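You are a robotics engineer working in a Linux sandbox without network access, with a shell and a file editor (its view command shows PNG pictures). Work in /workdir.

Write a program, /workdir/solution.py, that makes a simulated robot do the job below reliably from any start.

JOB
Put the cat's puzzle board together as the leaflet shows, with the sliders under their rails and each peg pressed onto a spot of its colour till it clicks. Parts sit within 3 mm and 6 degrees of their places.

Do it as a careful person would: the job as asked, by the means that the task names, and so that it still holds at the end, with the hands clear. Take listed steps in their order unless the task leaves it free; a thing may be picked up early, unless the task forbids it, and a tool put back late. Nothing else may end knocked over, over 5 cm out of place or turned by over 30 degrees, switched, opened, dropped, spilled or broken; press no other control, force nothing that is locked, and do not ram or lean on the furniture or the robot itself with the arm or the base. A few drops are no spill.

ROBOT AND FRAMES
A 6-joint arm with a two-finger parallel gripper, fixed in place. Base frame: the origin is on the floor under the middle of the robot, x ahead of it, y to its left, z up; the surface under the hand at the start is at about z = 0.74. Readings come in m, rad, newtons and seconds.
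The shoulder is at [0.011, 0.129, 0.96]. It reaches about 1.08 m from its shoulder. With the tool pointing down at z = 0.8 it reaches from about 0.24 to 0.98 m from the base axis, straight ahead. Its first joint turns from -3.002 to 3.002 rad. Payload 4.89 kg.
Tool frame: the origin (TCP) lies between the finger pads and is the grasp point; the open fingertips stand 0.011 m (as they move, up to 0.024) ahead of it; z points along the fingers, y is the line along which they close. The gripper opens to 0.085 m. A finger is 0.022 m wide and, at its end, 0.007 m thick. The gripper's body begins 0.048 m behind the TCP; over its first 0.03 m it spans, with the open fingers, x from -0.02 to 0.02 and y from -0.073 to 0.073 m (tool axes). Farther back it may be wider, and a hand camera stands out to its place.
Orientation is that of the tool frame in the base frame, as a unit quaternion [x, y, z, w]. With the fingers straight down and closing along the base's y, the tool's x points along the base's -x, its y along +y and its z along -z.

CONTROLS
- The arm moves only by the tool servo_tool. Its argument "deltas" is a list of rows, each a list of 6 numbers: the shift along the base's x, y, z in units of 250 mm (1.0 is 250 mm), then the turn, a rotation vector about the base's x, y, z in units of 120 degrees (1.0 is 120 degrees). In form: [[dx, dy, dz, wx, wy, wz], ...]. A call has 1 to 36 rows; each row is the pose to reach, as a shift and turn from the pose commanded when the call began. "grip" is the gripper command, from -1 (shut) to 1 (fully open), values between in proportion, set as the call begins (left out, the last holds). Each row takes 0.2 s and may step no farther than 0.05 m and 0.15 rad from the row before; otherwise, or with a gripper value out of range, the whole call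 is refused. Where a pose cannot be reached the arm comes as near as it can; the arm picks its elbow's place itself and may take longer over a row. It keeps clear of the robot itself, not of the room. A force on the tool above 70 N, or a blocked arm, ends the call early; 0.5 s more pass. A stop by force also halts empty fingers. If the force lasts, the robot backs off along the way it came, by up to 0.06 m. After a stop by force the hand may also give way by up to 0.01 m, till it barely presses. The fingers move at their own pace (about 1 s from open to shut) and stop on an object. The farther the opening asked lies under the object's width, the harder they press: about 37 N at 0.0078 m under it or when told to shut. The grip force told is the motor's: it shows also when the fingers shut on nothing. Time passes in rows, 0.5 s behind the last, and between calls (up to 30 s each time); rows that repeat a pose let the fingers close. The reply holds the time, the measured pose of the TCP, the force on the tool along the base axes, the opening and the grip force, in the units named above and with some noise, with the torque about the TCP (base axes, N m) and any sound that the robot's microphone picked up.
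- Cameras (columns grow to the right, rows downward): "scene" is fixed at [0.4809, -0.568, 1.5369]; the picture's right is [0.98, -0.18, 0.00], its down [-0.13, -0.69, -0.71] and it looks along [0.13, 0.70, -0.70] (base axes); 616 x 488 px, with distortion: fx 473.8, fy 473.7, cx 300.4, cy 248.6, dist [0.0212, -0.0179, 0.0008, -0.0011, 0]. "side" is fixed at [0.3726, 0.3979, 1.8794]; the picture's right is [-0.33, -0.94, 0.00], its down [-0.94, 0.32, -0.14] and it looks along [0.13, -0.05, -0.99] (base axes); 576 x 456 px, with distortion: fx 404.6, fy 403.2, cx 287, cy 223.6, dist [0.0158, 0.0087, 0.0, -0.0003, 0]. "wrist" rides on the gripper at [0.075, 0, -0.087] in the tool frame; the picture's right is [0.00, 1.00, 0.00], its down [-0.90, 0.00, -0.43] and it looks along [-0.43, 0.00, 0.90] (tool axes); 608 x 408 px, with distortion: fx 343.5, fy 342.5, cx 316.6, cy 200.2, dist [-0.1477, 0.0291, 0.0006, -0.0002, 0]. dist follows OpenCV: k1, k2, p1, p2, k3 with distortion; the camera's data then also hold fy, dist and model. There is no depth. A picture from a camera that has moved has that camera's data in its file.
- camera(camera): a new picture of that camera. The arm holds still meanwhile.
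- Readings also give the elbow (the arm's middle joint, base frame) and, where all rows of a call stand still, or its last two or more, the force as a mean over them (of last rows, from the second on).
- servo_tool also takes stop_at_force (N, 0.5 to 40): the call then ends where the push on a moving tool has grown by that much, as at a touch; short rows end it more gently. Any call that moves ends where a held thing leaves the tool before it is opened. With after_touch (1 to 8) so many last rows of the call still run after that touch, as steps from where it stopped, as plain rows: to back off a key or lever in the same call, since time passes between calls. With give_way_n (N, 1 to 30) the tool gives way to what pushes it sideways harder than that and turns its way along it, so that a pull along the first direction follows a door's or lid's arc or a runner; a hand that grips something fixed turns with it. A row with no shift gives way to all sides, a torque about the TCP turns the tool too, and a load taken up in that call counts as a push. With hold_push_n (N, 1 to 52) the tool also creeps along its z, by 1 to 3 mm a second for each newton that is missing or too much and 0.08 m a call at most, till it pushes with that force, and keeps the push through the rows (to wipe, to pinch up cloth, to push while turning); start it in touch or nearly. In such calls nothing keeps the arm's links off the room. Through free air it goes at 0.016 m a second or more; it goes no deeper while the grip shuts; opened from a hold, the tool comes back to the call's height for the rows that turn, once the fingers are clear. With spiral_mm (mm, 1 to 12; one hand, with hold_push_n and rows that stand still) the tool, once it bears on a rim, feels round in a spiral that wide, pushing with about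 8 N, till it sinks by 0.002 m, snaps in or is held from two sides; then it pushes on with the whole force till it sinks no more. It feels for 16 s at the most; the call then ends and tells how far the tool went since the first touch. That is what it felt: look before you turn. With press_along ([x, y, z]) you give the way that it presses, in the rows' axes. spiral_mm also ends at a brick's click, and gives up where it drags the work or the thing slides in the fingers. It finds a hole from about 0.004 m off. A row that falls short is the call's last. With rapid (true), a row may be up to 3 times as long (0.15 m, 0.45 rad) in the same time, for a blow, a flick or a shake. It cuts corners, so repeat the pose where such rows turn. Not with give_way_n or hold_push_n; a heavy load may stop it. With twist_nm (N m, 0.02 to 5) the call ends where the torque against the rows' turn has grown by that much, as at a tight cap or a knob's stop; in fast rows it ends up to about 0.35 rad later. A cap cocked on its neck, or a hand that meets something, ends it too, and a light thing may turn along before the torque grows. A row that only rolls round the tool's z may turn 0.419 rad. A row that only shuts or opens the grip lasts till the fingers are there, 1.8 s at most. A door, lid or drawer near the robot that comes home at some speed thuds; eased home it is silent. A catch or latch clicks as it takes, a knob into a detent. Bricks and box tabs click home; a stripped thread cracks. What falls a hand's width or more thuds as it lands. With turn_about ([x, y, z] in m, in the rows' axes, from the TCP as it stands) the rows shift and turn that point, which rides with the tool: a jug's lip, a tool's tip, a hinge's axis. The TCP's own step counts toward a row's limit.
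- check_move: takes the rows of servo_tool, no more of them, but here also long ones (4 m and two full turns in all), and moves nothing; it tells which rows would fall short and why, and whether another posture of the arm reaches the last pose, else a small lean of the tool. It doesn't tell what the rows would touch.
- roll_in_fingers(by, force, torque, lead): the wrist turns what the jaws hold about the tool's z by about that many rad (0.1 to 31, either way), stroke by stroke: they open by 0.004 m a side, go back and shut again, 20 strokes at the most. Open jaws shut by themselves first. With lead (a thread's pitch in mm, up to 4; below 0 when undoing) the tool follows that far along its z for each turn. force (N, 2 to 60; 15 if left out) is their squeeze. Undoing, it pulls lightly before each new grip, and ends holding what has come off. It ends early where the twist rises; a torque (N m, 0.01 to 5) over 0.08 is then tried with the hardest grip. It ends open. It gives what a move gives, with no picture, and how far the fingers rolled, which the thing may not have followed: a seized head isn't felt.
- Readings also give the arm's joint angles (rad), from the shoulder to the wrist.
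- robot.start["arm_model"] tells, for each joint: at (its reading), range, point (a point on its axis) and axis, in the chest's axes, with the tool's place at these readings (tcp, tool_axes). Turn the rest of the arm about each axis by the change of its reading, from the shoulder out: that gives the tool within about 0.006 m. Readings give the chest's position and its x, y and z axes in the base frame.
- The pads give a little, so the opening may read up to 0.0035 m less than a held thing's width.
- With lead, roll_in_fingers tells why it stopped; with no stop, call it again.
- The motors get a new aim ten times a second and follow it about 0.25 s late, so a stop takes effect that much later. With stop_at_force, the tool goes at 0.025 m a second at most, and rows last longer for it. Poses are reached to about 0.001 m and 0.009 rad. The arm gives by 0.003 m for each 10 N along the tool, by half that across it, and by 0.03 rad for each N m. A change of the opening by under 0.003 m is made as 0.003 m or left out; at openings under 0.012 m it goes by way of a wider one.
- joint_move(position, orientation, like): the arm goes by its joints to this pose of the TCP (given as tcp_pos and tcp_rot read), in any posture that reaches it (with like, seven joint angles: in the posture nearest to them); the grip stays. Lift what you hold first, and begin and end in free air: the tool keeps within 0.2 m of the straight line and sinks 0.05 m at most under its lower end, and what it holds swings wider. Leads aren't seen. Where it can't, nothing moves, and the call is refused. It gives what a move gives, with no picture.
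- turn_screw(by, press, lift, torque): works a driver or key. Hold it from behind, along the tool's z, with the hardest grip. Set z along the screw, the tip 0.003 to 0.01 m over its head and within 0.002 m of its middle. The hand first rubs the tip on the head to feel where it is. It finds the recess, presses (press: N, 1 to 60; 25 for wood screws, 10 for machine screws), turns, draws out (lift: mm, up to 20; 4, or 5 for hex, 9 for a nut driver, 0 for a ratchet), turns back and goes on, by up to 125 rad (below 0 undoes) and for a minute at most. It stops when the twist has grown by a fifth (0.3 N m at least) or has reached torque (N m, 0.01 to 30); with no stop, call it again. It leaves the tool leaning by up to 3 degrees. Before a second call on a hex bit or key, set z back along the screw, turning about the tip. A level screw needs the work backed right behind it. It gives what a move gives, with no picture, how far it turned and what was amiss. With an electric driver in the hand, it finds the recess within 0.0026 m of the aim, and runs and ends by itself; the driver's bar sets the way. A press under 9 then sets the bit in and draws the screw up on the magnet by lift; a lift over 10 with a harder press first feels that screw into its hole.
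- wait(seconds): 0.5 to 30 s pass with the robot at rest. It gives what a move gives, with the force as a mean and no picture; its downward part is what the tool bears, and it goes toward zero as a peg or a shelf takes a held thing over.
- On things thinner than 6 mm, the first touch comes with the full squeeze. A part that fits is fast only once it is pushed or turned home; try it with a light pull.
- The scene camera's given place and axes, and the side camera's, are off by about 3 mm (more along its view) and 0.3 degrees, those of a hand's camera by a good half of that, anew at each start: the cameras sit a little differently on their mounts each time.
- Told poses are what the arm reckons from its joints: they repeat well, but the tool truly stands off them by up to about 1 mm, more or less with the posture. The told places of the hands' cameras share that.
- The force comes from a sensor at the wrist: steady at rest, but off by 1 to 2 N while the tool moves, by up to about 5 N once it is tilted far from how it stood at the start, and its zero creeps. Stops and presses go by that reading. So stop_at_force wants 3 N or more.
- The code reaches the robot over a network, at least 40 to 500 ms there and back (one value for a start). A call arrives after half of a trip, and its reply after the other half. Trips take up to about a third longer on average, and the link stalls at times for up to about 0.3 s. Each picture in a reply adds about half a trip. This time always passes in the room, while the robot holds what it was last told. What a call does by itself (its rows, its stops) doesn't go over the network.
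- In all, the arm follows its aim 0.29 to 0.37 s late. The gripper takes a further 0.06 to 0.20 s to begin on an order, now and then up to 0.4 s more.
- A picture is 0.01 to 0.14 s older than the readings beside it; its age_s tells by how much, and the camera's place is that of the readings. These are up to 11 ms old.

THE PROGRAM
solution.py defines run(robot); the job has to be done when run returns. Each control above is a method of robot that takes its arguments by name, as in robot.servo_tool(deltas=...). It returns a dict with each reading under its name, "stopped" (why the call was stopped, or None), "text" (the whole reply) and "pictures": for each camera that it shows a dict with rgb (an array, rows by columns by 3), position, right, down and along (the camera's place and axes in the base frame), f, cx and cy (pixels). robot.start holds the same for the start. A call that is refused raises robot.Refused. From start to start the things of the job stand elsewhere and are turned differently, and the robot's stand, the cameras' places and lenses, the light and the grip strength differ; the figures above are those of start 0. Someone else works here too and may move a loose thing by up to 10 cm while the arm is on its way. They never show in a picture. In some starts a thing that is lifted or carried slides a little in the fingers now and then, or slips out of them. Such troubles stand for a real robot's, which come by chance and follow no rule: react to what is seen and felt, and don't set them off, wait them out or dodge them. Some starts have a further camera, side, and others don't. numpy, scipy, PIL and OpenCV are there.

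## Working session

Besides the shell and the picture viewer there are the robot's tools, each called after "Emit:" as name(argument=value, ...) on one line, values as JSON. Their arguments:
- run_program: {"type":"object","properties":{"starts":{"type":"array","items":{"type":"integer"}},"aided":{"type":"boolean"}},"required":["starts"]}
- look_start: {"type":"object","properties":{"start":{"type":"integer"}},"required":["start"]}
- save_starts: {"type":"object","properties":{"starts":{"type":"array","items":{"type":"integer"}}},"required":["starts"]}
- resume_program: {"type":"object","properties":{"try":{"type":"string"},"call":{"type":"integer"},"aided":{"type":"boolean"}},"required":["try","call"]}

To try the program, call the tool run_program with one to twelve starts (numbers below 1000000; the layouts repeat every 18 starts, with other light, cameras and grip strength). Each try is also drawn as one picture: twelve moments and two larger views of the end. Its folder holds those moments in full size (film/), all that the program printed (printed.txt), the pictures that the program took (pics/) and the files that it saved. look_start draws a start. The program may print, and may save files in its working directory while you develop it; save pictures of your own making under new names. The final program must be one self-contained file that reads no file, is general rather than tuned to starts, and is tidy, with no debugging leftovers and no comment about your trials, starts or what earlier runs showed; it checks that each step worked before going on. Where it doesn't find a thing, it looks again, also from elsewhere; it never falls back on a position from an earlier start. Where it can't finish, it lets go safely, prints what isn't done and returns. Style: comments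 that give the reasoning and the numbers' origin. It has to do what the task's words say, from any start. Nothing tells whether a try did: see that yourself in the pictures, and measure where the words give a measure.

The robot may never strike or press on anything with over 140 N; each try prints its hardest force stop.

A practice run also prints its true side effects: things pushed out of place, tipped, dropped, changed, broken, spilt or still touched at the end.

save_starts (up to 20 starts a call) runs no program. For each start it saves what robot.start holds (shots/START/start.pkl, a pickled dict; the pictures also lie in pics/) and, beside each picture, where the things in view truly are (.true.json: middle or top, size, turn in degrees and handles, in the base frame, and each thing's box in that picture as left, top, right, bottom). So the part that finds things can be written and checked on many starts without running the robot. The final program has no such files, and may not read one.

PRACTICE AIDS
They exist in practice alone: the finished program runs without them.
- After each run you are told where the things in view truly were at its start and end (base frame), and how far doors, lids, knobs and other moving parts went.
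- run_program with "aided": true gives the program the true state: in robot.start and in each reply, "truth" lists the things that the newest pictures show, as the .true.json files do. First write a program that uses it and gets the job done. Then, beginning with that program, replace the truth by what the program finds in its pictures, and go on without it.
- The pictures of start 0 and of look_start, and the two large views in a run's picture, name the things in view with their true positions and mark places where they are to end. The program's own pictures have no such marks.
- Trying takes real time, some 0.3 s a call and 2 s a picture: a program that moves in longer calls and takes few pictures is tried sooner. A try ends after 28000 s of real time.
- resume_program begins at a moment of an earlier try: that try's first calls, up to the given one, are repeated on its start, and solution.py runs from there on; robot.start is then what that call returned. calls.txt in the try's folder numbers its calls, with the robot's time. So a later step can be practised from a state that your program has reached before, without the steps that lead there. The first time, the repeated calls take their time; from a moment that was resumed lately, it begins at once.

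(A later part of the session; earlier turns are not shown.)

View /workdir/dev/v/p.png

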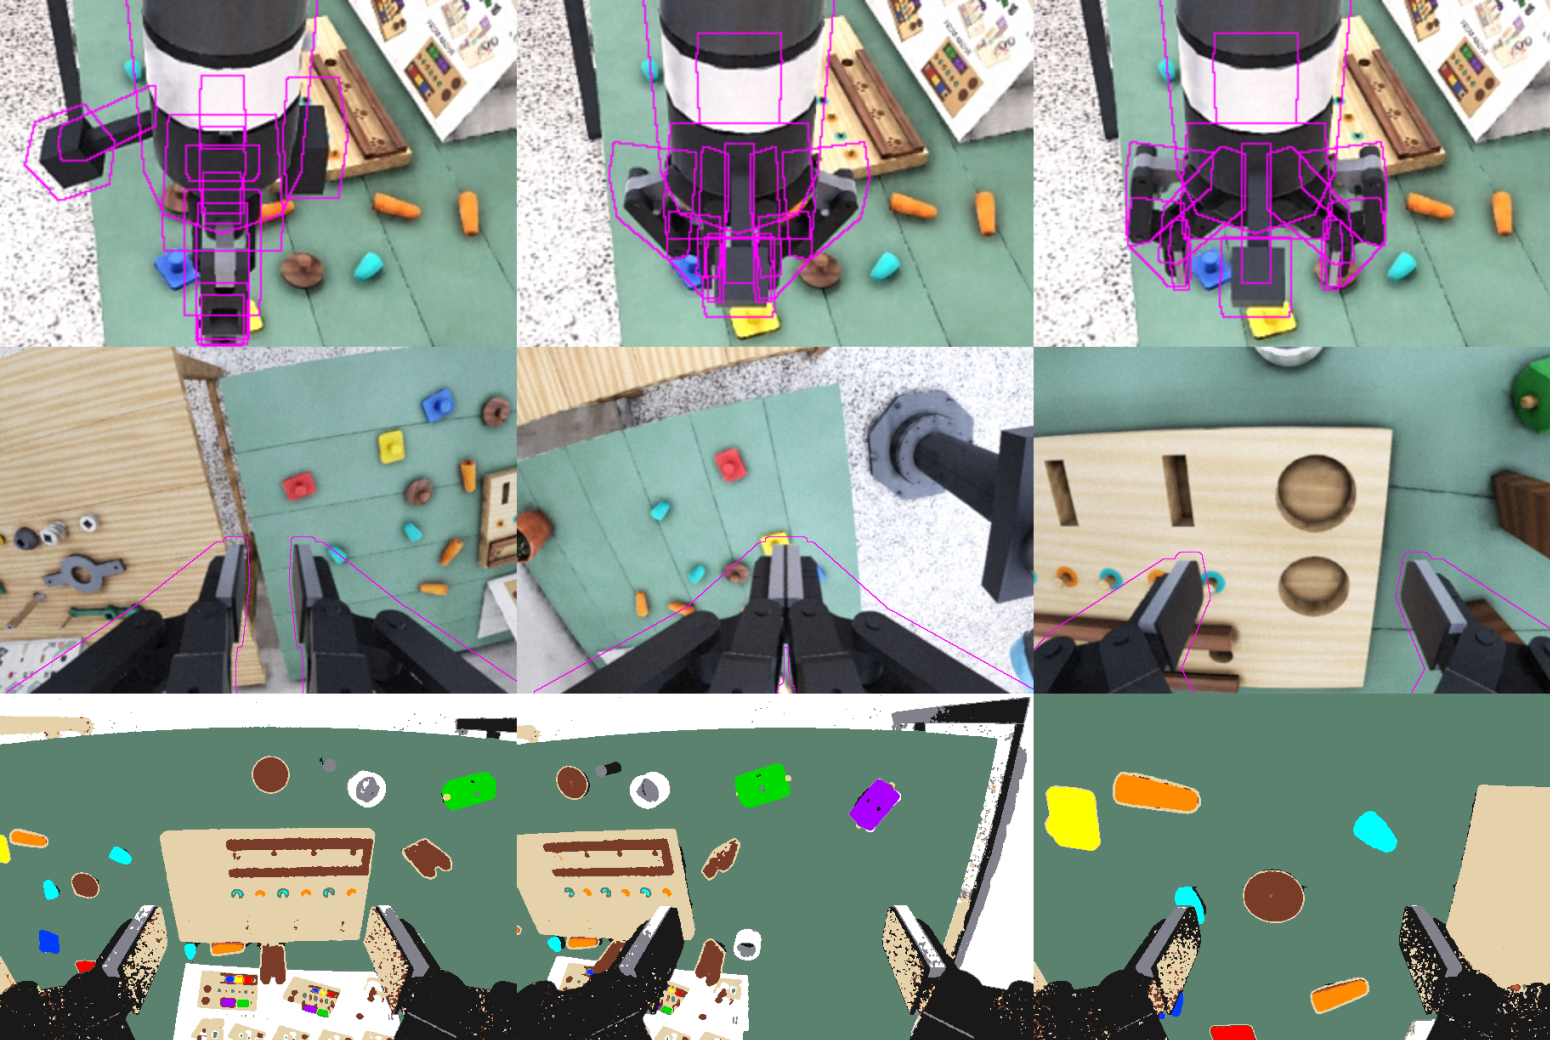

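```bash
cd /workdir && ls -la . dev dev/src runs && cat dev/src/a_geometry.py dev/src/b_shapes.py
```

```text
.:
total 40
drwxr-xr-x  7 agent agent 4096 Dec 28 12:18 .
drwxr-xr-x 22 root  root  4096 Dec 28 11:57 ..
drwxr-xr-x  4 agent agent 4096 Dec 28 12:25 dev
drwxr-xr-x  2 agent agent 4096 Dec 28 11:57 pics
drwxr-xr-x 18 agent agent 4096 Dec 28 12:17 runs
drwxr-xr-x 20 agent agent 4096 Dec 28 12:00 shots
-rw-r--r--  1 agent agent 5547 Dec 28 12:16 solution.py
drwxr-xr-x  3 agent agent 4096 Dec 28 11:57 start0

dev:
total 104
drwxr-xr-x 4 agent agent  4096 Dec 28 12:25 .
drwxr-xr-x 7 agent agent  4096 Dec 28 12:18 ..
-rw-r--r-- 1 agent agent 26303 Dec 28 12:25 _all.py
-rw-r--r-- 1 agent agent  1205 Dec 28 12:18 board.pkl
-rw-r--r-- 1 agent agent  1726 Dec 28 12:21 colours.py
-rw-r--r-- 1 agent agent  3867 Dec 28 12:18 fitboard.py
-rw-r--r-- 1 agent agent  1794 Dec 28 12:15 geo.py
-rw-r--r-- 1 agent agent  1286 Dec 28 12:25 lib.py
-rw-r--r-- 1 agent agent   673 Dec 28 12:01 ls_truth.py
-rw-r--r-- 1 agent agent  1572 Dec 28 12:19 rect.py
-rw-r--r-- 1 agent agent  4633 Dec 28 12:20 shapes_fit.py
drwxr-xr-x 2 agent agent  4096 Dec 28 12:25 src
drwxr-xr-x 2 agent agent  4096 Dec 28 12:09 v
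-rw-r--r-- 1 agent agent   728 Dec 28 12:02 x1.py
-rw-r--r-- 1 agent agent  1642 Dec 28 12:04 x2.py
-rw-r--r-- 1 agent agent  2205 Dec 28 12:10 x3.py
-rw-r--r-- 1 agent agent   958 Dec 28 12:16 x4.py
-rw-r--r-- 1 agent agent  4589 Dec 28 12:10 xlib.py

dev/src:
total 40
drwxr-xr-x 2 agent agent  4096 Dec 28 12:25 .
drwxr-xr-x 4 agent agent  4096 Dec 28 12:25 ..
-rw-r--r-- 1 agent agent  1989 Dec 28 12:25 a_geometry.py
-rw-r--r-- 1 agent agent 10675 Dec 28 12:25 b_shapes.py
-rw-r--r-- 1 agent agent 13639 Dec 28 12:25 c_vision.py

runs:
total 72
drwxr-xr-x 18 agent agent 4096 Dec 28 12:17 .
drwxr-xr-x  7 agent agent 4096 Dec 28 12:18 ..
drwxr-xr-x  4 agent agent 4096 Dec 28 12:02 002_start0
drwxr-xr-x  4 agent agent 4096 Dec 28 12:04 003_start0
drwxr-xr-x  4 agent agent 4096 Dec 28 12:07 004_start0
drwxr-xr-x  4 agent agent 4096 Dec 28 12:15 005_start0
drwxr-xr-x  4 agent agent 4096 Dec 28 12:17 006_start10
drwxr-xr-x  4 agent agent 4096 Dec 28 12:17 006_start12
drwxr-xr-x  4 agent agent 4096 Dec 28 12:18 006_start13
drwxr-xr-x  4 agent agent 4096 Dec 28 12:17 006_start14
drwxr-xr-x  4 agent agent 4096 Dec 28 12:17 006_start16
drwxr-xr-x  4 agent agent 4096 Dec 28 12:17 006_start17
drwxr-xr-x  4 agent agent 4096 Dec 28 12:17 006_start2
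drwxr-xr-x  4 agent agent 4096 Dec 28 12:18 006_start4
drwxr-xr-x  4 agent agent 4096 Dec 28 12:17 006_start5
drwxr-xr-x  4 agent agent 4096 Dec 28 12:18 006_start6
drwxr-xr-x  4 agent agent 4096 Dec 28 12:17 006_start7
drwxr-xr-x  4 agent agent 4096 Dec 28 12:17 006_start9
from functools import lru_cache

import cv2
import numpy as np
from scipy.ndimage import map_coordinates
from scipy.optimize import least_squares
from scipy.spatial import ConvexHull
from scipy.spatial.transform import Rotation

MM = 0.001
DEG = np.pi / 180
EX, EY, EZ = np.eye(3)
TABLE = 0.74  # height of the table top, given with the task


class Trouble(Exception):
    """A step did not work out; the caller looks again and decides anew."""


# ---------------------------------------------------------------- poses

def unit(v):
    v = np.asarray(v, float)
    return v / np.maximum(np.linalg.norm(v, axis=-1, keepdims=True), 1e-12)


def turn(vector):
    return Rotation.from_rotvec(vector).as_matrix()


def pose(place=(0, 0, 0), axes=np.eye(3)):
    T = np.eye(4)
    T[:3, :3], T[:3, 3] = axes, place
    return T


def inverse(T):
    return pose(-T[:3, :3].T @ T[:3, 3], T[:3, :3].T)


def apply(T, points):
    """Points through one pose, or through each of a stack of poses."""
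    if np.ndim(points) == 1:
        return T[..., :3, :3] @ points + T[..., :3, 3]
    return points @ np.swapaxes(T[..., :3, :3], -1, -2) + T[..., None, :3, 3]


def shifted(T, by):
    T = T.copy()
    T[..., :3, 3] += by
    return T


def turned(T, vector, about):
    R = turn(vector)
    return pose(about - R @ about, R) @ T


def turn_between(A, B):
    """Rotation vector, in base axes, that takes pose A's axes to pose B's."""
    return Rotation.from_matrix(B[:3, :3] @ A[:3, :3].T).as_rotvec()


def swing_to(a, b):
    """Rotation vector of the shortest turn from direction a to direction b."""
    axis = np.cross(a, b)
    if np.linalg.norm(axis) < 1e-9:
        axis = np.cross(a, EX if abs(a[0]) < 0.9 else EY)
    return unit(axis) * np.arccos(np.clip(a @ b, -1, 1))


def blend(A, B, share):
    return pose(A[:3, 3] + share * (B[:3, 3] - A[:3, 3]), turn(share * turn_between(A, B)) @ A[:3, :3])


def heading(angle):
    return np.array([np.cos(angle), np.sin(angle), 0.0])


# ---------------------------------------------------------------- colours
# Colours are told apart by log(red / green) and log(blue / green), counted from the table's own
# green, which takes out the camera's colour cast. Each runs from a pale to a deep end; the ends
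# were read off hand-camera pictures. Neutral ones are split by brightness afterwards.

(UNSEEN, BENCH, WOOD, BROWN, WHITE, GREY, BLACK, CLAY,
 RED, YELLOW, BLUE, TEAL, ORANGE, GREEN, PURPLE) = range(15)
HUES = {
    BENCH: ((0.04, 0.03), (-0.20, 0.0)), WHITE: ((0.17, 0.12), (0.26, 0.24)),
    WOOD: ((0.26, 0.0), (0.48, -0.33)), BROWN: ((0.40, 0.10), (0.70, -0.24)),
    CLAY: ((0.88, -0.27), (1.05, -0.40)), RED: ((1.05, 0.14), (2.0, 0.05)),
    YELLOW: ((0.28, -0.75), (0.45, -2.5)), ORANGE: ((0.58, -0.70), (0.90, -0.95)),
    BLUE: ((-0.18, 0.50), (-0.70, 1.05)), TEAL: ((-0.75, 0.11), (-1.5, 0.13)),
    GREEN: ((-0.28, -0.25), (-0.90, -0.85)), PURPLE: ((0.52, 0.56), (1.0, 1.3))}
HUE_SPAN, HUE_STEP = 2.5, 0.01


def hue_chart():
    """The nearest colour for each cell of a grid over the two log ratios."""
    steps = np.arange(-HUE_SPAN, HUE_SPAN, HUE_STEP) + HUE_STEP / 2
    grid = np.stack(np.meshgrid(steps, steps, indexing="ij"), -1)
    distances = []
    for pale, deep in np.array(list(HUES.values())):
        share = np.clip((grid - pale) @ (deep - pale) / np.sum((deep - pale) ** 2), 0, 1)
        distances.append(np.linalg.norm(grid - pale - share[..., None] * (deep - pale), axis=-1))
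    return np.array(list(HUES), np.uint8)[np.argmin(distances, 0)]


HUE_CHART = hue_chart()


# ---------------------------------------------------------------- shapes
# All sizes are in mm and were measured in close-ups by the hand camera. A shape is a union of
# convex pieces, each given by its corners; a part's origin is the middle of its foot, z is up.

def lathe(*profile, sides=32):
    """Round piece from (radius, height) pairs."""
    a = np.arange(sides) * 2 * np.pi / sides
    return np.vstack([np.c_[r * np.cos(a), r * np.sin(a), np.full(sides, z)] for r, z in profile]) * MM


def block(xs, ys, zs):
    return np.array([(x, y, z) for x in xs for y in ys for z in zs], float) * MM


def slab(xs, outline):
    """Piece that has the same (y, z) outline at both x."""
    return np.array([(x, y, z) for x in xs for y, z in outline], float) * MM


def skin(pieces, gap):
    """Points on the faces of convex pieces, about `gap` apart."""
    points = []
    for piece in pieces:
        for a, b, c in piece[ConvexHull(piece).simplices]:
            n = int(max(np.linalg.norm(b - a), np.linalg.norm(c - a), np.linalg.norm(c - b)) / gap * 1.5) + 1
            i, j = np.triu_indices(n + 1)
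            points.append(a + np.outer(i / n, b - a) + np.outer((n - j) / n, c - a))
    points = np.vstack(points)
    return points[np.unique(np.round(points / gap), axis=0, return_index=True)[1]]


def walls(pieces):
    """Per piece the planes (normal, offset) of its faces."""
    planes = [ConvexHull(piece).equations for piece in pieces]
    return [p[np.unique(np.round(p, 4), axis=0, return_index=True)[1]] for p in planes]


def distance_to(planes, points):
    """Distance of each point from a shape, below 0 inside; it errs on the short side at corners."""
    return np.min([(points @ p[:, :3].T + p[:, 3]).max(-1) for p in planes], 0)


class Kind:
    """What is known of one sort of part.

    rests: turns (axis, degrees) from upright to each way it can lie on a flat top, upright first.
    flips: turns about its middle that leave it looking the same; round parts also spin about z.
    """

    def __init__(self, name, colours, pieces, rests, flips=(), spins=False):
        self.name, self.colours, self.pieces, self.spins = name, colours, pieces, spins
        self.corners = np.vstack(pieces)
        self.height = self.corners[:, 2].max()
        self.middle = EZ * self.height / 2
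        self.radius = np.linalg.norm(self.corners - self.middle, axis=1).max()
        self.skin = skin(pieces, 4 * MM)
        self.planes = walls(pieces)
        self.rests = [turn(axis * angle * DEG) for axis, angle in [(EZ, 0), *rests]]
        self.flips = [turned(np.eye(4), v, self.middle) for v in [np.zeros(3), *flips]]
        # Probes lie a little inside the skin, so that they show the part's colour from any side.
        spread = self.skin[np.linspace(0, len(self.skin) - 1, 48).astype(int)]
        self.probes = spread + 2 * MM * unit(self.skin.mean(0) - spread)
        self.own = np.isin(np.arange(PURPLE + 1), colours)

    def lying(self, axes, place, floor=TABLE):
        """Pose with these axes, the middle over `place` and the lowest corner on the floor."""
        T = pose(np.r_[place[:2], 0] - axes @ self.middle, axes)
        T[2, 3] = floor - (self.corners @ axes[2]).min()
        return T


def slider(colour_name, colour):
    plate = np.vstack([block((-25, 25), (-16, 16), (0, 5.5)), block((-21, 21), (-20, 20), (0, 5.5))])
    return Kind(colour_name + " slider", [colour], [plate, lathe((9.6, 5), (9.6, 22.5), (7.5, 25.6))],
                [(EX, 120), (EY, 129), (EX, 180)], flips=[EZ * np.pi])


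def peg(name, colour, height, lean):
    shape = lathe((11, 0), (11, 12), (8, height - 5), (6.1, height - 2), (3, height), sides=24)
    return Kind(name, [colour], [shape], [(EY, lean)], spins=True)


def drum(colour_name, colour):
    pieces = [lathe((19.2, -32.9), (22, -31.3), (22, 31.3), (19.2, 32.9), sides=6),
              lathe((3.3, -39.4), (3.3, 39.4), sides=8)]
    flips = [(Rotation.from_rotvec(EX * k * 60 * DEG) * Rotation.from_rotvec(EZ * j * np.pi)).as_rotvec()
             for k in range(6) for j in range(2)]
    return Kind(colour_name + " drum", [colour], [p[:, [2, 0, 1]] + EZ * 19.05 * MM for p in pieces], [], flips[1:])


HORN = np.array([(4.7, 70), (4.7, 79), (8.2, 85), (15, 85), (21.8, 75.5), (21.8, 70)])
SLIDERS = [slider("red", RED), slider("yellow", YELLOW), slider("blue", BLUE)]
PIN = Kind("stop pin", [BLACK, GREY], [lathe((8.2, 0), (9, 1.2), (9, 40.8), (7.8, 42))], [(EY, 90)],
           flips=[EX * np.pi], spins=True)
PEGS = [peg("teal peg", TEAL, 34, 100), peg("orange peg", ORANGE, 58, 94)]
UPRIGHT = Kind("upright", [BROWN], [block((-6.9, 6.9), (-21.8, 21.8), (0, 70)), slab((-6.9, 6.9), HORN),
                                    slab((-6.9, 6.9), HORN * (-1, 1))], [(EY, 90), (EX, 90)], flips=[EZ * np.pi])
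DRUMS = [drum("purple", PURPLE), drum("green", GREEN)]
CUP = Kind("cup", [WHITE, GREY], [lathe((22, 0), (23, 1.5), (23, 36))], [(EY, 90), (EX, 180)], spins=True)
COVER = Kind("cover", [BROWN], [lathe((19, 0), (19, 6)), lathe((25, 6), (25, 9.6)),
                                lathe((9.6, 9), (9.6, 26.7), (7.3, 29.8))], [(EY, 130), (EX, 180)], spins=True)
KINDS = [*SLIDERS, PIN, *PEGS, UPRIGHT, *DRUMS, CUP, COVER]

# The board's origin is the middle of its underside; x runs towards the cup wells and y towards
# the slots for the uprights.
BOARD_TOP = 24
TRACK_Y, MOUTH_X, PIN_X = -64, 60, 48
STUDS = [(-135 + 37 * i, 2) for i in range(6)]  # orange spots at even i, teal ones at odd i
STUD_HEIGHT = 9
SLOTS = [(-128 + 82 * i, 64) for i in range(3)]
WELLS = [(118, 62), (118, -2)]
RAILS = [block((-156, MOUTH_X), ys, (BOARD_TOP, 35)) for ys in ((-94, -79), (-49, -34))]
BOARD = [block((-160, 160), (-100, 100), (0, BOARD_TOP)), *RAILS, block((-156, -144), (-79, -49), (BOARD_TOP, 32)),
         *[block((x - 3, x + 3), (y - 3, y + 3), (BOARD_TOP, BOARD_TOP + STUD_HEIGHT)) for x, y in STUDS]]
BOARD_SKIN, BOARD_PLANES = skin(BOARD, 5 * MM), walls(BOARD)


def board_edges():
    """Points on the edges in the board's top face, and the ways from the pale wood across them."""
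    points, ways = [], []

    def line(a, b, way):
        for p in np.linspace(a, b, int(np.linalg.norm(np.subtract(a, b)) / 4) + 2):
            points.append(p)
            ways.append(way)

    line((-156, 100.1), (156, 100.1), (0, 1))
    line((66, -100.1), (156, -100.1), (0, -1))
    line((160.1, -96), (160.1, 96), (1, 0))
    line((-160.1, -26), (-160.1, 96), (-1, 0))
    for x, y in SLOTS:
        for s in (-1, 1):
            line((x - 4.5, y + 22.2 * s), (x + 4.5, y + 22.2 * s), (0, -s))
            line((x + 7.1 * s, y - 19), (x + 7.1 * s, y + 19), (-s, 0))
    for centre, radius in [*[(w, 23.6) for w in WELLS], ((PIN_X, TRACK_Y), 9.2), *[(s, 8.75) for s in STUDS]]:
        for a in np.linspace(0, 2 * np.pi, int(radius * 1.7), endpoint=False):
            points.append(centre + radius * heading(a)[:2])
            ways.append(-heading(a)[:2])
    return np.c_[points, np.full(len(points), BOARD_TOP)] * MM, np.c_[ways, np.zeros(len(ways))]


BOARD_EDGES, BOARD_EDGE_WAYS = board_edges()

# The leaflet is an A3 card that leans back by 30 degrees on a stand; its origin is the middle of
# its lower edge, and x points to its back.
LEAFLET = [np.vstack([block((0, 185), (-210, 210), (0,)), block((149, 160), (-210, 210), (257,))])]
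LEAFLET_SKIN, LEAFLET_PLANES = skin(LEAFLET, 12 * MM), walls(LEAFLET)


# ---------------------------------------------------------------- the hand

OPEN = 0.085
LENS = np.array([0.075, 0, -0.0868])  # the hand camera in the tool frame, given with the task
LENS_AXES = Rotation.from_matrix(np.array([[0, 1, 0], [-0.9025, 0, -0.4308], [-0.4308, 0, 0.9025]]).T).as_matrix()


def tip_lead(opening):
    """How far the fingertips stand ahead of the TCP: they swing on links 57.5 mm long, which
    gives the task's 11 mm when open and 24 mm when shut."""
    return np.sqrt(0.0575 ** 2 - (opening / 2 - 0.0057) ** 2) - 0.033


@lru_cache(None)
def hand_shape(opening_mm):
    """Convex pieces of the hand in the tool frame (fingers first), and their planes."""
    h, tip = opening_mm / 2, tip_lead(opening_mm * MM) / MM
    finger = [block((-11, 11), (h, h + 7.5), (tip - 38, tip)),
              slab((-13, 13), [(h + 2, tip - 8), (h + 10.5, tip - 8), (h + 30, tip - 47), (h + 30, tip - 57),
                               (h + 2, tip - 52)]),
              slab((-19.5, 19.5), [(h + 3, tip - 39), (h + 13, tip - 41), (20, -82), (7, -76)]),
              slab((-12, 12), [(h + 31, tip - 46), (h + 20, tip - 50), (25, -85), (68, -93), (67, -60)])]
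    body = [block((-30, 30), (-38, 38), (-90, -64)), lathe((42, -300), (42, -84), sides=8),
            block((-15, 15), (-15, 15), (-28, 2)) @ LENS_AXES.T + LENS,
            np.vstack([block((72, 84), (-6, 6), (-112, -100)), block((35,), (-6, 6), (-140, -125))]),
            block((-60, -35), (-22, 22), (-132, -88))]
    pieces = [p * (1, side, 1) for p in finger for side in (1, -1)] + body
    return pieces, walls(pieces)


def hand(opening):
    return hand_shape(int(round(np.clip(opening, 0, OPEN) / MM)))
```

```bash
cd /workdir && cat dev/src/c_vision.py && cat dev/lib.py && cat dev/xlib.py
```

```text
# ---------------------------------------------------------------- pictures

class Camera:
    """What is learnt about one camera: its colour cast and how it really sits on its mount."""

    def __init__(self):
        self.cast = np.array([-0.22, -0.14, 4.85])  # the table's log ratios and log brightness
        self.mount = np.eye(4)

    def classify(self, rgb):
        logs = np.log(rgb + 6)  # the offset tames the grain in dark pixels
        hue = np.dstack([logs[..., 0] - logs[..., 1], logs[..., 2] - logs[..., 1]])
        light = logs.mean(2)
        # Home in on the table's green from the side that faces away from the grey floor.
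        hues, green = hue[::4, ::4].reshape(-1, 2), np.array([-0.35, -0.17])
        for radius in (0.25, 0.15, 0.1, 0.08):
            near = np.linalg.norm(hues - green, axis=1) < radius
            green = np.median(hues[near], 0) if near.any() else green
        if near.mean() > 0.08 and green[0] < -0.08:
            self.cast = np.r_[green, np.median(light[::4, ::4].ravel()[near])]
        cell = np.clip((hue - self.cast[:2] + HUE_SPAN) / HUE_STEP, 0, len(HUE_CHART) - 1).astype(int)
        labels = HUE_CHART[cell[..., 0], cell[..., 1]]
        level = self.cast[2]
        if near.mean() <= 0.08 and np.mean(labels == WOOD) > 0.2:
            level = np.percentile(light[labels == WOOD], 70) - 0.42  # pale wood is that much brighter
        neutral = labels == WHITE
        labels[neutral & (light < level - 0.15)] = GREY
        labels[(neutral & (light < level - 0.85)) | ((labels == BENCH) & (light < level - 1.0))] = BLACK
        return labels


class View:
    """One picture: its colours, the camera's geometry and, for the hand camera, the tool's pose."""

    def __init__(self, picture, camera, opening=None):
        self.camera, self.opening = camera, opening
        self.rgb = cv2.GaussianBlur(np.asarray(picture["rgb"], np.float32), (0, 0), 0.7)
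        self.labels = camera.classify(self.rgb)
        axes = np.array([picture["right"], picture["down"], picture["along"]], float).T
        self.told = pose(picture["position"], Rotation.from_matrix(axes).as_matrix())
        self.focal = np.array([picture["f"], picture.get("fy", picture["f"])])
        self.centre = np.array([picture["cx"], picture["cy"]])
        self.dist = picture.get("dist", np.zeros(5))
        self.fingers = np.zeros(self.labels.shape, bool)
        if opening is not None:
            # The camera's told pose is steadier than the reading of the tool's turn.
            self.tool = self.told @ inverse(pose(LENS, LENS_AXES))
            fingers = [apply(self.tool, piece[piece[:, 2] > -0.095]) for piece in hand(opening)[0][:8]]
            self.fingers = self.paint(fingers, grow=3)

    @property
    def eye(self):
        return self.told @ self.camera.mount

    def project(self, points, eye=None):
        eye = self.eye if eye is None else eye
        q = (points - eye[:3, 3]) @ eye[:3, :3]
        # The clip keeps the lens formula from folding far-off points back into the picture.
        x, y = (np.clip(q[..., k] / np.maximum(q[..., 2], 1e-3), -1.3, 1.3) for k in (0, 1))
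        k1, k2, p1, p2, k3 = self.dist
        r = x * x + y * y
        gain = 1 + r * (k1 + r * (k2 + r * k3))
        return np.stack([x * gain + 2 * p1 * x * y + p2 * (r + 2 * x * x),
                         y * gain + 2 * p2 * x * y + p1 * (r + 2 * y * y)], -1) * self.focal + self.centre

    def pixel_size(self, point):
        return np.linalg.norm(point - self.told[:3, 3]) / self.focal[0]

    def read(self, image, pixels, outside=0):
        u, v = np.rint(pixels[..., 0]).astype(int), np.rint(pixels[..., 1]).astype(int)
        inside = (u >= 0) & (v >= 0) & (u < image.shape[1]) & (v < image.shape[0])
        return np.where(inside, image[np.where(inside, v, 0), np.where(inside, u, 0)], outside)

    def shows(self, points, pixels):
        """Which points are in the picture and not behind a finger. The camera sits in the middle
        plane of the jaws, so nothing that lies between them is hidden by them."""
        seen = ~self.read(self.fingers, pixels, True)
        if self.opening is not None:
            between = np.abs(apply(inverse(self.tool), points)[..., 1]) < self.opening / 2 + 1.5 * MM
            seen |= between & (self.read(self.labels, pixels) != UNSEEN)
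        return seen

    def colours_at(self, points):
        pixels = self.project(points)
        return np.where(self.read(self.fingers, pixels, True), UNSEEN, self.read(self.labels, pixels))

    def paint(self, pieces, grow=0):
        """Mask of the pixels that convex pieces (in the base frame) cover."""
        mask = np.zeros(self.labels.shape, np.uint8)
        for piece in pieces:
            hull = np.rint(cv2.convexHull(self.project(piece).astype(np.float32)) * 16).astype(np.int32)
            cv2.fillConvexPoly(mask, hull, 1, shift=4)
        if grow:
            disc = cv2.getStructuringElement(cv2.MORPH_ELLIPSE, (2 * abs(grow) + 1,) * 2)
            mask = cv2.dilate(mask, disc) if grow > 0 else cv2.erode(mask, disc)
        return mask > 0

    def outline(self, pieces):
        """Points on the outline of convex pieces, every 2.5 px, with their outward normals in the picture."""
        rims = []
        for piece in pieces:
            pixels = self.project(piece)
            ring = cv2.convexHull(pixels.astype(np.float32), returnPoints=False)[:, 0]
            if len(ring) < 3:
                continue
            ring = np.r_[ring, ring[0]]
            sides = np.diff(pixels[ring], axis=0)
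            rims.append((piece[ring], pixels[ring], unit(sides[:, ::-1] * (1, -1)), np.linalg.norm(sides, axis=1)))
        points, normals = [np.zeros((0, 3))], [np.zeros((0, 2))]
        for k, (corners, _, ways, lengths) in enumerate(rims):
            ends = np.r_[0, np.cumsum(lengths)]
            at = np.arange(1, ends[-1], 2.5)
            side = np.searchsorted(ends, at) - 1
            share = ((at - ends[side]) / lengths[side])[:, None]
            spots = corners[side] * (1 - share) + corners[side + 1] * share
            pixels, free = self.project(spots), np.ones(len(at), bool)
            for _, rim, rim_ways, _ in rims[:k] + rims[k + 1:]:
                free &= (pixels @ rim_ways.T - np.sum(rim[:-1] * rim_ways, 1)).max(1) > 1
            free &= self.shows(spots, pixels)
            points.append(spots[free])
            normals.append(ways[side][free])
        return np.vstack(points), np.vstack(normals)

    def profiles(self, pixels, normals, offsets):
        """Colours along short lines through the pixels."""
        lines = (pixels[:, None] + normals[:, None] * offsets[..., None]).astype(np.float32)
        return cv2.remap(self.rgb, lines[..., 0], lines[..., 1], cv2.INTER_LINEAR, borderMode=cv2.BORDER_REPLICATE)


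def steepest(values, offsets):
    """Where each profile (sampled every half pixel) falls most steeply, and by how much a pixel."""
    fall = values[:, :-2] - values[:, 2:]
    k, rows = np.clip(fall.argmax(1), 1, fall.shape[1] - 2), np.arange(len(fall))
    a, b, c = fall[rows, k - 1], fall[rows, k], fall[rows, k + 1]
    fine = np.clip((a - c) / np.minimum(a - 2 * b + c, -1e-6) / 4, -0.5, 0.5)
    return np.broadcast_to(offsets, values.shape)[rows, k + 1] + fine, b


def part_edges(view, kind, T, reach):
    """Outline points of a part at pose T, their normals, and how far out (px) the picture has the edge."""
    points, normals = view.outline([apply(T, piece) for piece in kind.pieces])
    if not len(points):
        return points, normals, np.zeros(0)
    pixels = view.project(points)
    steps = np.arange(-reach - 4, reach + 4) + 0.5
    labels = view.read(view.labels, pixels[:, None] + normals[:, None] * steps[:, None])
    own = np.c_[np.zeros(len(points)), np.cumsum(kind.own[labels], 1)]
    drop = 2 * own[:, 4:-4] - own[:, :-8] - own[:, 8:]  # own colour in the 4 px before, less the 4 px after
    places = np.arange(-reach, reach + 1)
    best = (drop - np.abs(places) / (reach + 1)).argmax(1)
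    rows = np.arange(len(points))
    found = (drop[rows, best] >= 3) & (labels[rows, best + 6] != UNSEEN)
    # The labels give the edge to a pixel or so; the blur between the two sides' colours gives the rest.
    offsets = places[best][:, None] + np.arange(-2.5, 3.6, 0.5)
    colours = view.profiles(pixels, normals, offsets)
    colours -= 0.5 * colours.mean(2, keepdims=True)  # hue counts more than brightness, which shadows change
    contrast = unit(colours[:, :2].mean(1) - colours[:, -2:].mean(1))
    out, _ = steepest(np.einsum("nkc,nc->nk", colours, contrast), offsets)
    return points, normals, np.where(found, out, np.nan)


def top_edges(view, covered, T, reach):
    """As part_edges, for the edges in the board's top; `covered` masks the parts in front of it."""
    points, ways = apply(T, BOARD_EDGES), BOARD_EDGE_WAYS @ T[:3, :3].T
    pixels = view.project(points)
    along = unit(view.project(points + MM * np.cross(EZ, ways)) - pixels)
    normals = along[:, ::-1] * (1, -1)
    normals *= np.sign(np.sum(normals * (view.project(points + MM * ways) - pixels), 1))[:, None]
    keep = ~np.any([view.read(covered | view.fingers, pixels + k * normals, True) for k in (-4, 0, 4)], 0)
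    points, pixels, normals = points[keep], pixels[keep], normals[keep]
    if not len(points):
        return points, normals, np.zeros(0)
    offsets = np.arange(-reach - 1, reach + 1.1, 0.5)
    out, fall = steepest(view.profiles(pixels, normals, offsets).mean(2), offsets)
    on_wood = view.read(view.labels, pixels + (out - 3)[:, None] * normals) == WOOD
    return points, normals, np.where((fall > 7) & on_wood, out, np.nan)


def fit_pose(T, views, edges, about, spread, axes=np.eye(3), reaches=(8, 5, 3)):
    """Moves a pose till the model's edges lie on those in the pictures.

    spread: how far off the pose may be, along and about `axes` through the model's point `about`.
    Returns the pose, the share of the visible edge points that agree within 1.3 px, and their number.
    """
    first, spread, agreement, count = T, np.asarray(spread, float), 0.0, 0
    for reach in reaches:
        found, count = [], 0
        for view in views:
            points, normals, out = edges(view, T, reach)
            ok, count = np.isfinite(out), count + len(out)
            if ok.any():
                aims = view.project(points[ok]) + normals[ok] * out[ok, None]
                found.append((view, apply(inverse(T), points[ok]), normals[ok], aims))
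        if sum(len(f[1]) for f in found) < 6:
            return first, 0.0, count
        for scale in (reach / 2, reach / 4, reach / 5):
            centre, rows, errors = apply(T, about), [], []
            for view, local, normals, aims in found:
                points = apply(T, local)
                pixels = view.project(points + np.vstack([np.zeros(3), np.eye(3) * 1e-4])[:, None])
                slope = np.sum((pixels[1:] - pixels[0]) * normals, -1).T / 1e-4
                rows.append(np.c_[slope @ axes, np.cross(points - centre, slope) @ axes] * spread)
                errors.append(np.sum((aims - pixels[0]) * normals, 1))
            rows, errors = np.vstack(rows), np.concatenate(errors)
            weighted = rows / (1 + (errors / scale) ** 2)[:, None]
            gone = np.r_[(centre - apply(first, about)) @ axes, turn_between(first, T) @ axes]
            step = np.linalg.solve(weighted.T @ rows + np.eye(6), weighted.T @ errors - gone / np.maximum(spread, 1e-3))
            agreement = np.sum(np.abs(errors - rows @ step) < 1.3) / count
            step *= spread
            T = shifted(turned(T, axes @ step[3:], centre), axes @ step[:3])
    return T, agreement, count


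FLAT = np.array([20 * MM, 20 * MM, 0, 0, 0, 30 * DEG])  # a thing on a flat top only slides and spins
FREE = np.array([15 * MM] * 3 + [20 * DEG] * 3)


def fit_part(kind, T, views, spread=FLAT, **options):
    return fit_pose(T, views, lambda view, at, reach: part_edges(view, kind, at, reach), kind.middle, spread, **options)


def fit_board(T, views, in_front, **options):
    covered = {view: view.paint(in_front + [apply(T, piece) for piece in BOARD[1:]], grow=2) for view in views}
    return fit_pose(T, views, lambda view, at, reach: top_edges(view, covered[view], at, reach), np.zeros(3),
                    FLAT / 4, **options)


def calibrate(camera, board, views, in_front):
    """Finds how the hand camera really sits, from views of the board with the hand turned different
    ways. The task gives the size of that error: some 2 mm and 0.2 degrees."""
    def poses(x):
        return (shifted(turned(board, EZ * x[2] * DEG, board[:3, 3]), np.r_[x[:2], 0] * MM),
                pose(x[3:6] * 2 * MM, turn(x[6:] * 0.2 * DEG)))

    def errors(x):
        T, mount = poses(x)
        return np.concatenate([np.sum((view.project(apply(T, local), view.told @ mount) - aims) * normals, 1)
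                               for view, local, normals, aims in found] + [0.5 * x[3:]])

    x = np.zeros(9)
    for reach in (7, 4, 3):
        T, camera.mount = poses(x)
        found = []
        for view in views:
            covered = view.paint(in_front + [apply(T, piece) for piece in BOARD[1:]], grow=2)
            points, normals, out = top_edges(view, covered, T, reach)
            ok = np.isfinite(out)
            found.append((view, apply(inverse(T), points[ok]), normals[ok],
                          view.project(points[ok]) + normals[ok] * out[ok, None]))
        x = least_squares(errors, x, loss="cauchy", f_scale=reach / 5, diff_step=None).x
    T, camera.mount = poses(x)
    return T
import glob,pickle,time,sys
_src=''.join(open(f).read() for f in sorted(glob.glob('/workdir/dev/src/*.py')))
open('/workdir/dev/_all.py','w').write(_src)
sys.path.insert(0,'/workdir/dev')
from _all import *
np.set_printoptions(precision=3,suppress=True,linewidth=200)
PAL=np.array([(0,0,0),(90,130,110),(230,210,170),(120,60,40),(255,255,255),(130,130,140),(25,25,25),(200,90,60),(255,0,0),(255,255,0),(0,60,255),(0,255,255),(255,140,0),(0,220,0),(170,0,255)],np.uint8)
def loadp(run): return pickle.load(open(f'/workdir/runs/{run}/pics.pkl','rb'))
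def mkviews(P):
    cams={k:Camera() for k in('scene','side','wrist')}
    return cams,[View(c,cams[c['cam']],c['opening'] if c['cam']=='wrist' else None) for c in P]
def grid(ims,n,name='/workdir/dev/v/p.png',s=1):
    h=max(i.shape[0] for i in ims);w=max(i.shape[1] for i in ims)
    ims=[np.pad(i.astype(np.uint8),((0,h-i.shape[0]),(0,w-i.shape[1]),(0,0))) for i in ims]
    while len(ims)%n: ims.append(ims[0]*0)
    im=np.vstack([np.hstack(ims[k:k+n]) for k in range(0,len(ims),n)])
    cv2.imwrite(name,cv2.resize(im,None,fx=s,fy=s,interpolation=cv2.INTER_AREA if s<1 else cv2.INTER_CUBIC)[:,:,::-1])
def draw(im,v,pieces,col=(255,0,255)):
    m=v.paint(pieces).astype(np.uint8);im[(cv2.dilate(m,np.ones((3,3),np.uint8))-m)>0]=col
import numpy as np, cv2, pickle, time
from scipy.spatial.transform import Rotation as Rot
def unit(v): v=np.asarray(v,float); return v/np.linalg.norm(v)
def rz(a): return Rot.from_rotvec([0,0,a]).as_matrix()
def rv(v): return Rot.from_rotvec(v).as_matrix()
def pose(p=(0,0,0),R=np.eye(3)):
    T=np.eye(4);T[:3,:3]=R;T[:3,3]=p;return T
DOWN=np.diag([-1.,1,-1])
CAMP=np.array([0.075,0,-0.0868]); CAMR=np.array([[0,1,0],[-0.9025,0,-0.4308],[-0.4308,0,0.9025]]).T
class Kin:
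    def __init__(s,start):
        m=start['arm_model']; k=[0,1,3,4,5,6]
        s.at=np.array(m['at'])[k]; s.rng=np.array(m['range'])[k]; s.pt=np.array(m['point'])[k]+start['chest position']; s.ax=np.array(m['axis'])[k]
        s.ax/=np.linalg.norm(s.ax,axis=1)[:,None]
        s.T0=pose(np.array(m['tcp'])+start['chest position'],Rot.from_matrix(np.array(m['tool_axes']).T).as_matrix())
        n=s.ax[1]; flat=lambda v: np.linalg.norm(v-n*(v@n))
        s.a2=flat(s.pt[2]-s.pt[1]); s.a3=flat(s.pt[3]-s.pt[2]); s.d4=(s.pt[4]-s.pt[0])@n
        s.d5=-(s.pt[5]-s.pt[4])@s.ax[4]; s.d6=(s.T0[:3,3]-s.pt[4])@s.ax[5]
        s.off=0; s.off=s.at-s.ik(s.T0)[0]
    def ik(s,T):
        z=T[:3,2]; W=T[:3,3]-z*s.d6-s.pt[0]
        q1=np.arctan2(W[1],W[0])-np.arcsin(s.d4/np.hypot(W[0],W[1]))
        n=np.array([-np.sin(q1),np.cos(q1),0]); e=np.array([np.cos(q1),np.sin(q1),0])
        a5=unit(np.cross(n,z)); V=W+a5*s.d5; r,h=V@e,V[2]; d=np.hypot(r,h)
        q3=np.arccos(np.clip((d*d-s.a2**2-s.a3**2)/(2*s.a2*s.a3),-1,1))
        q2=np.arctan2(r,h)-np.arctan2(s.a3*np.sin(q3),s.a2+s.a3*np.cos(q3))
        q4=q2+q3+np.arctan2(-a5[2],-a5@e)
        q5=np.arccos(z@n); q6=np.arctan2(-T[:3,1]@a5,T[:3,0]@a5)
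        return np.array([q1,q2,q3,q4,q5,q6])+s.off, s.a2+s.a3-d
    def fk(s,q):
        T=np.eye(4)
        for a,p,d in zip(s.ax,s.pt,q-s.at):
            R=rv(a*d); T=T@pose(p-R@p,R)
        return T@s.T0
class X:
    def __init__(s,robot):
        s.r=robot; s.last=robot.start; s.sync(); s.pics=[]; s.kin=Kin(robot.start)
    def meas(s): return pose(s.last['tcp_pos'],Rot.from_quat(s.last['tcp_rot']).as_matrix())
    def sync(s): s.T=s.meas()
    @property
    def p(s): return s.T[:3,3].copy()
    @property
    def R(s): return s.T[:3,:3].copy()
    def follow(s,Ts,hold=0,say=False,**kw):
        Ts=list(Ts)+[Ts[-1]]*hold
        while Ts:
            n=len(Ts) if len(Ts)<=20 else 18
            part,Ts=Ts[:n],Ts[n:]
            rows=[[float(v) for v in np.r_[(T[:3,3]-s.p)/0.25,Rot.from_matrix(T[:3,:3]@s.R.T).as_rotvec()/(2*np.pi/3)]] for T in part]
            s.last=s.r.servo_tool(deltas=rows,**kw)
            if say: print(s.last['text'])
            s.T=part[-1]
            if s.last['stopped']:
                print('STOP',s.last['stopped']); s.sync(); break
            if np.linalg.norm(s.p-s.last['tcp_pos'])>0.004:
                print('OFF',s.p,s.last['text']); s.sync(); break
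        return s.last
    def go(s,p=None,R=None,step=0.045,ang=0.14,**kw):
        p=s.p if p is None else np.asarray(p,float); R=s.R if R is None else R
        dp=p-s.p; w=Rot.from_matrix(R@s.R.T).as_rotvec()
        n=int(max(1,np.ceil(np.linalg.norm(dp)/step),np.ceil(np.linalg.norm(w)/ang)))
        return s.follow([pose(s.p+dp*k/n,rv(w*k/n)@s.R) for k in range(1,n+1)],**kw)
    def swing(s,p,R,**kw):
        T=pose(p,R); qa,_=s.kin.ik(s.T); qb,m=s.kin.ik(T); assert m>0,('reach',p,m)
        n=1
        while True:
            Ts=[s.T]+[s.kin.fk(qa+(qb-qa)*k/n) for k in range(1,n)]+[T]
            if all(np.linalg.norm(a[:3,3]-b[:3,3])<0.047 and Rot.from_matrix(a[:3,:3]@b[:3,:3].T).magnitude()<0.145 for a,b in zip(Ts,Ts[1:])): break
            n+=1
        return s.follow(Ts[1:],**kw)
    def over(s,p,R,z=0.88,**kw):
        if s.p[2]<z-0.002: s.go([s.p[0],s.p[1],z])
        s.swing([p[0],p[1],max(z,p[2])],R)
        return s.go(p,R,**kw)
    def grip(s,w,hold=0,**kw):
        return s.go(grip=float(np.clip(w/0.085*2-1,-1,1)),hold=hold,**kw)
    def pic(s,cam='wrist',tag=''):
        r=s.r.camera(camera=cam); c=dict(r['pictures'][cam]); c['tag']=tag; c['tool']=s.meas(); c['cmd']=s.T; c['opening']=s.last['opening']; c['truth']=r.get('truth'); c['cam']=cam; s.pics.append(c); s.save(); return c
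    def save(s): pickle.dump(s.pics,open('pics.pkl','wb'))
    def campose(s,target,az,el,dist):
        az=np.radians(az);el=np.radians(el)
        a=np.array([np.cos(az)*np.cos(el),np.sin(az)*np.cos(el),-np.sin(el)]); r=np.array([-np.sin(az),np.cos(az),0]); d=np.cross(a,r)
        R=np.c_[r,d,a]@CAMR.T; u,_,vt=np.linalg.svd(R); R=u@vt
        return np.asarray(target)-a*dist-R@CAMP,R
```

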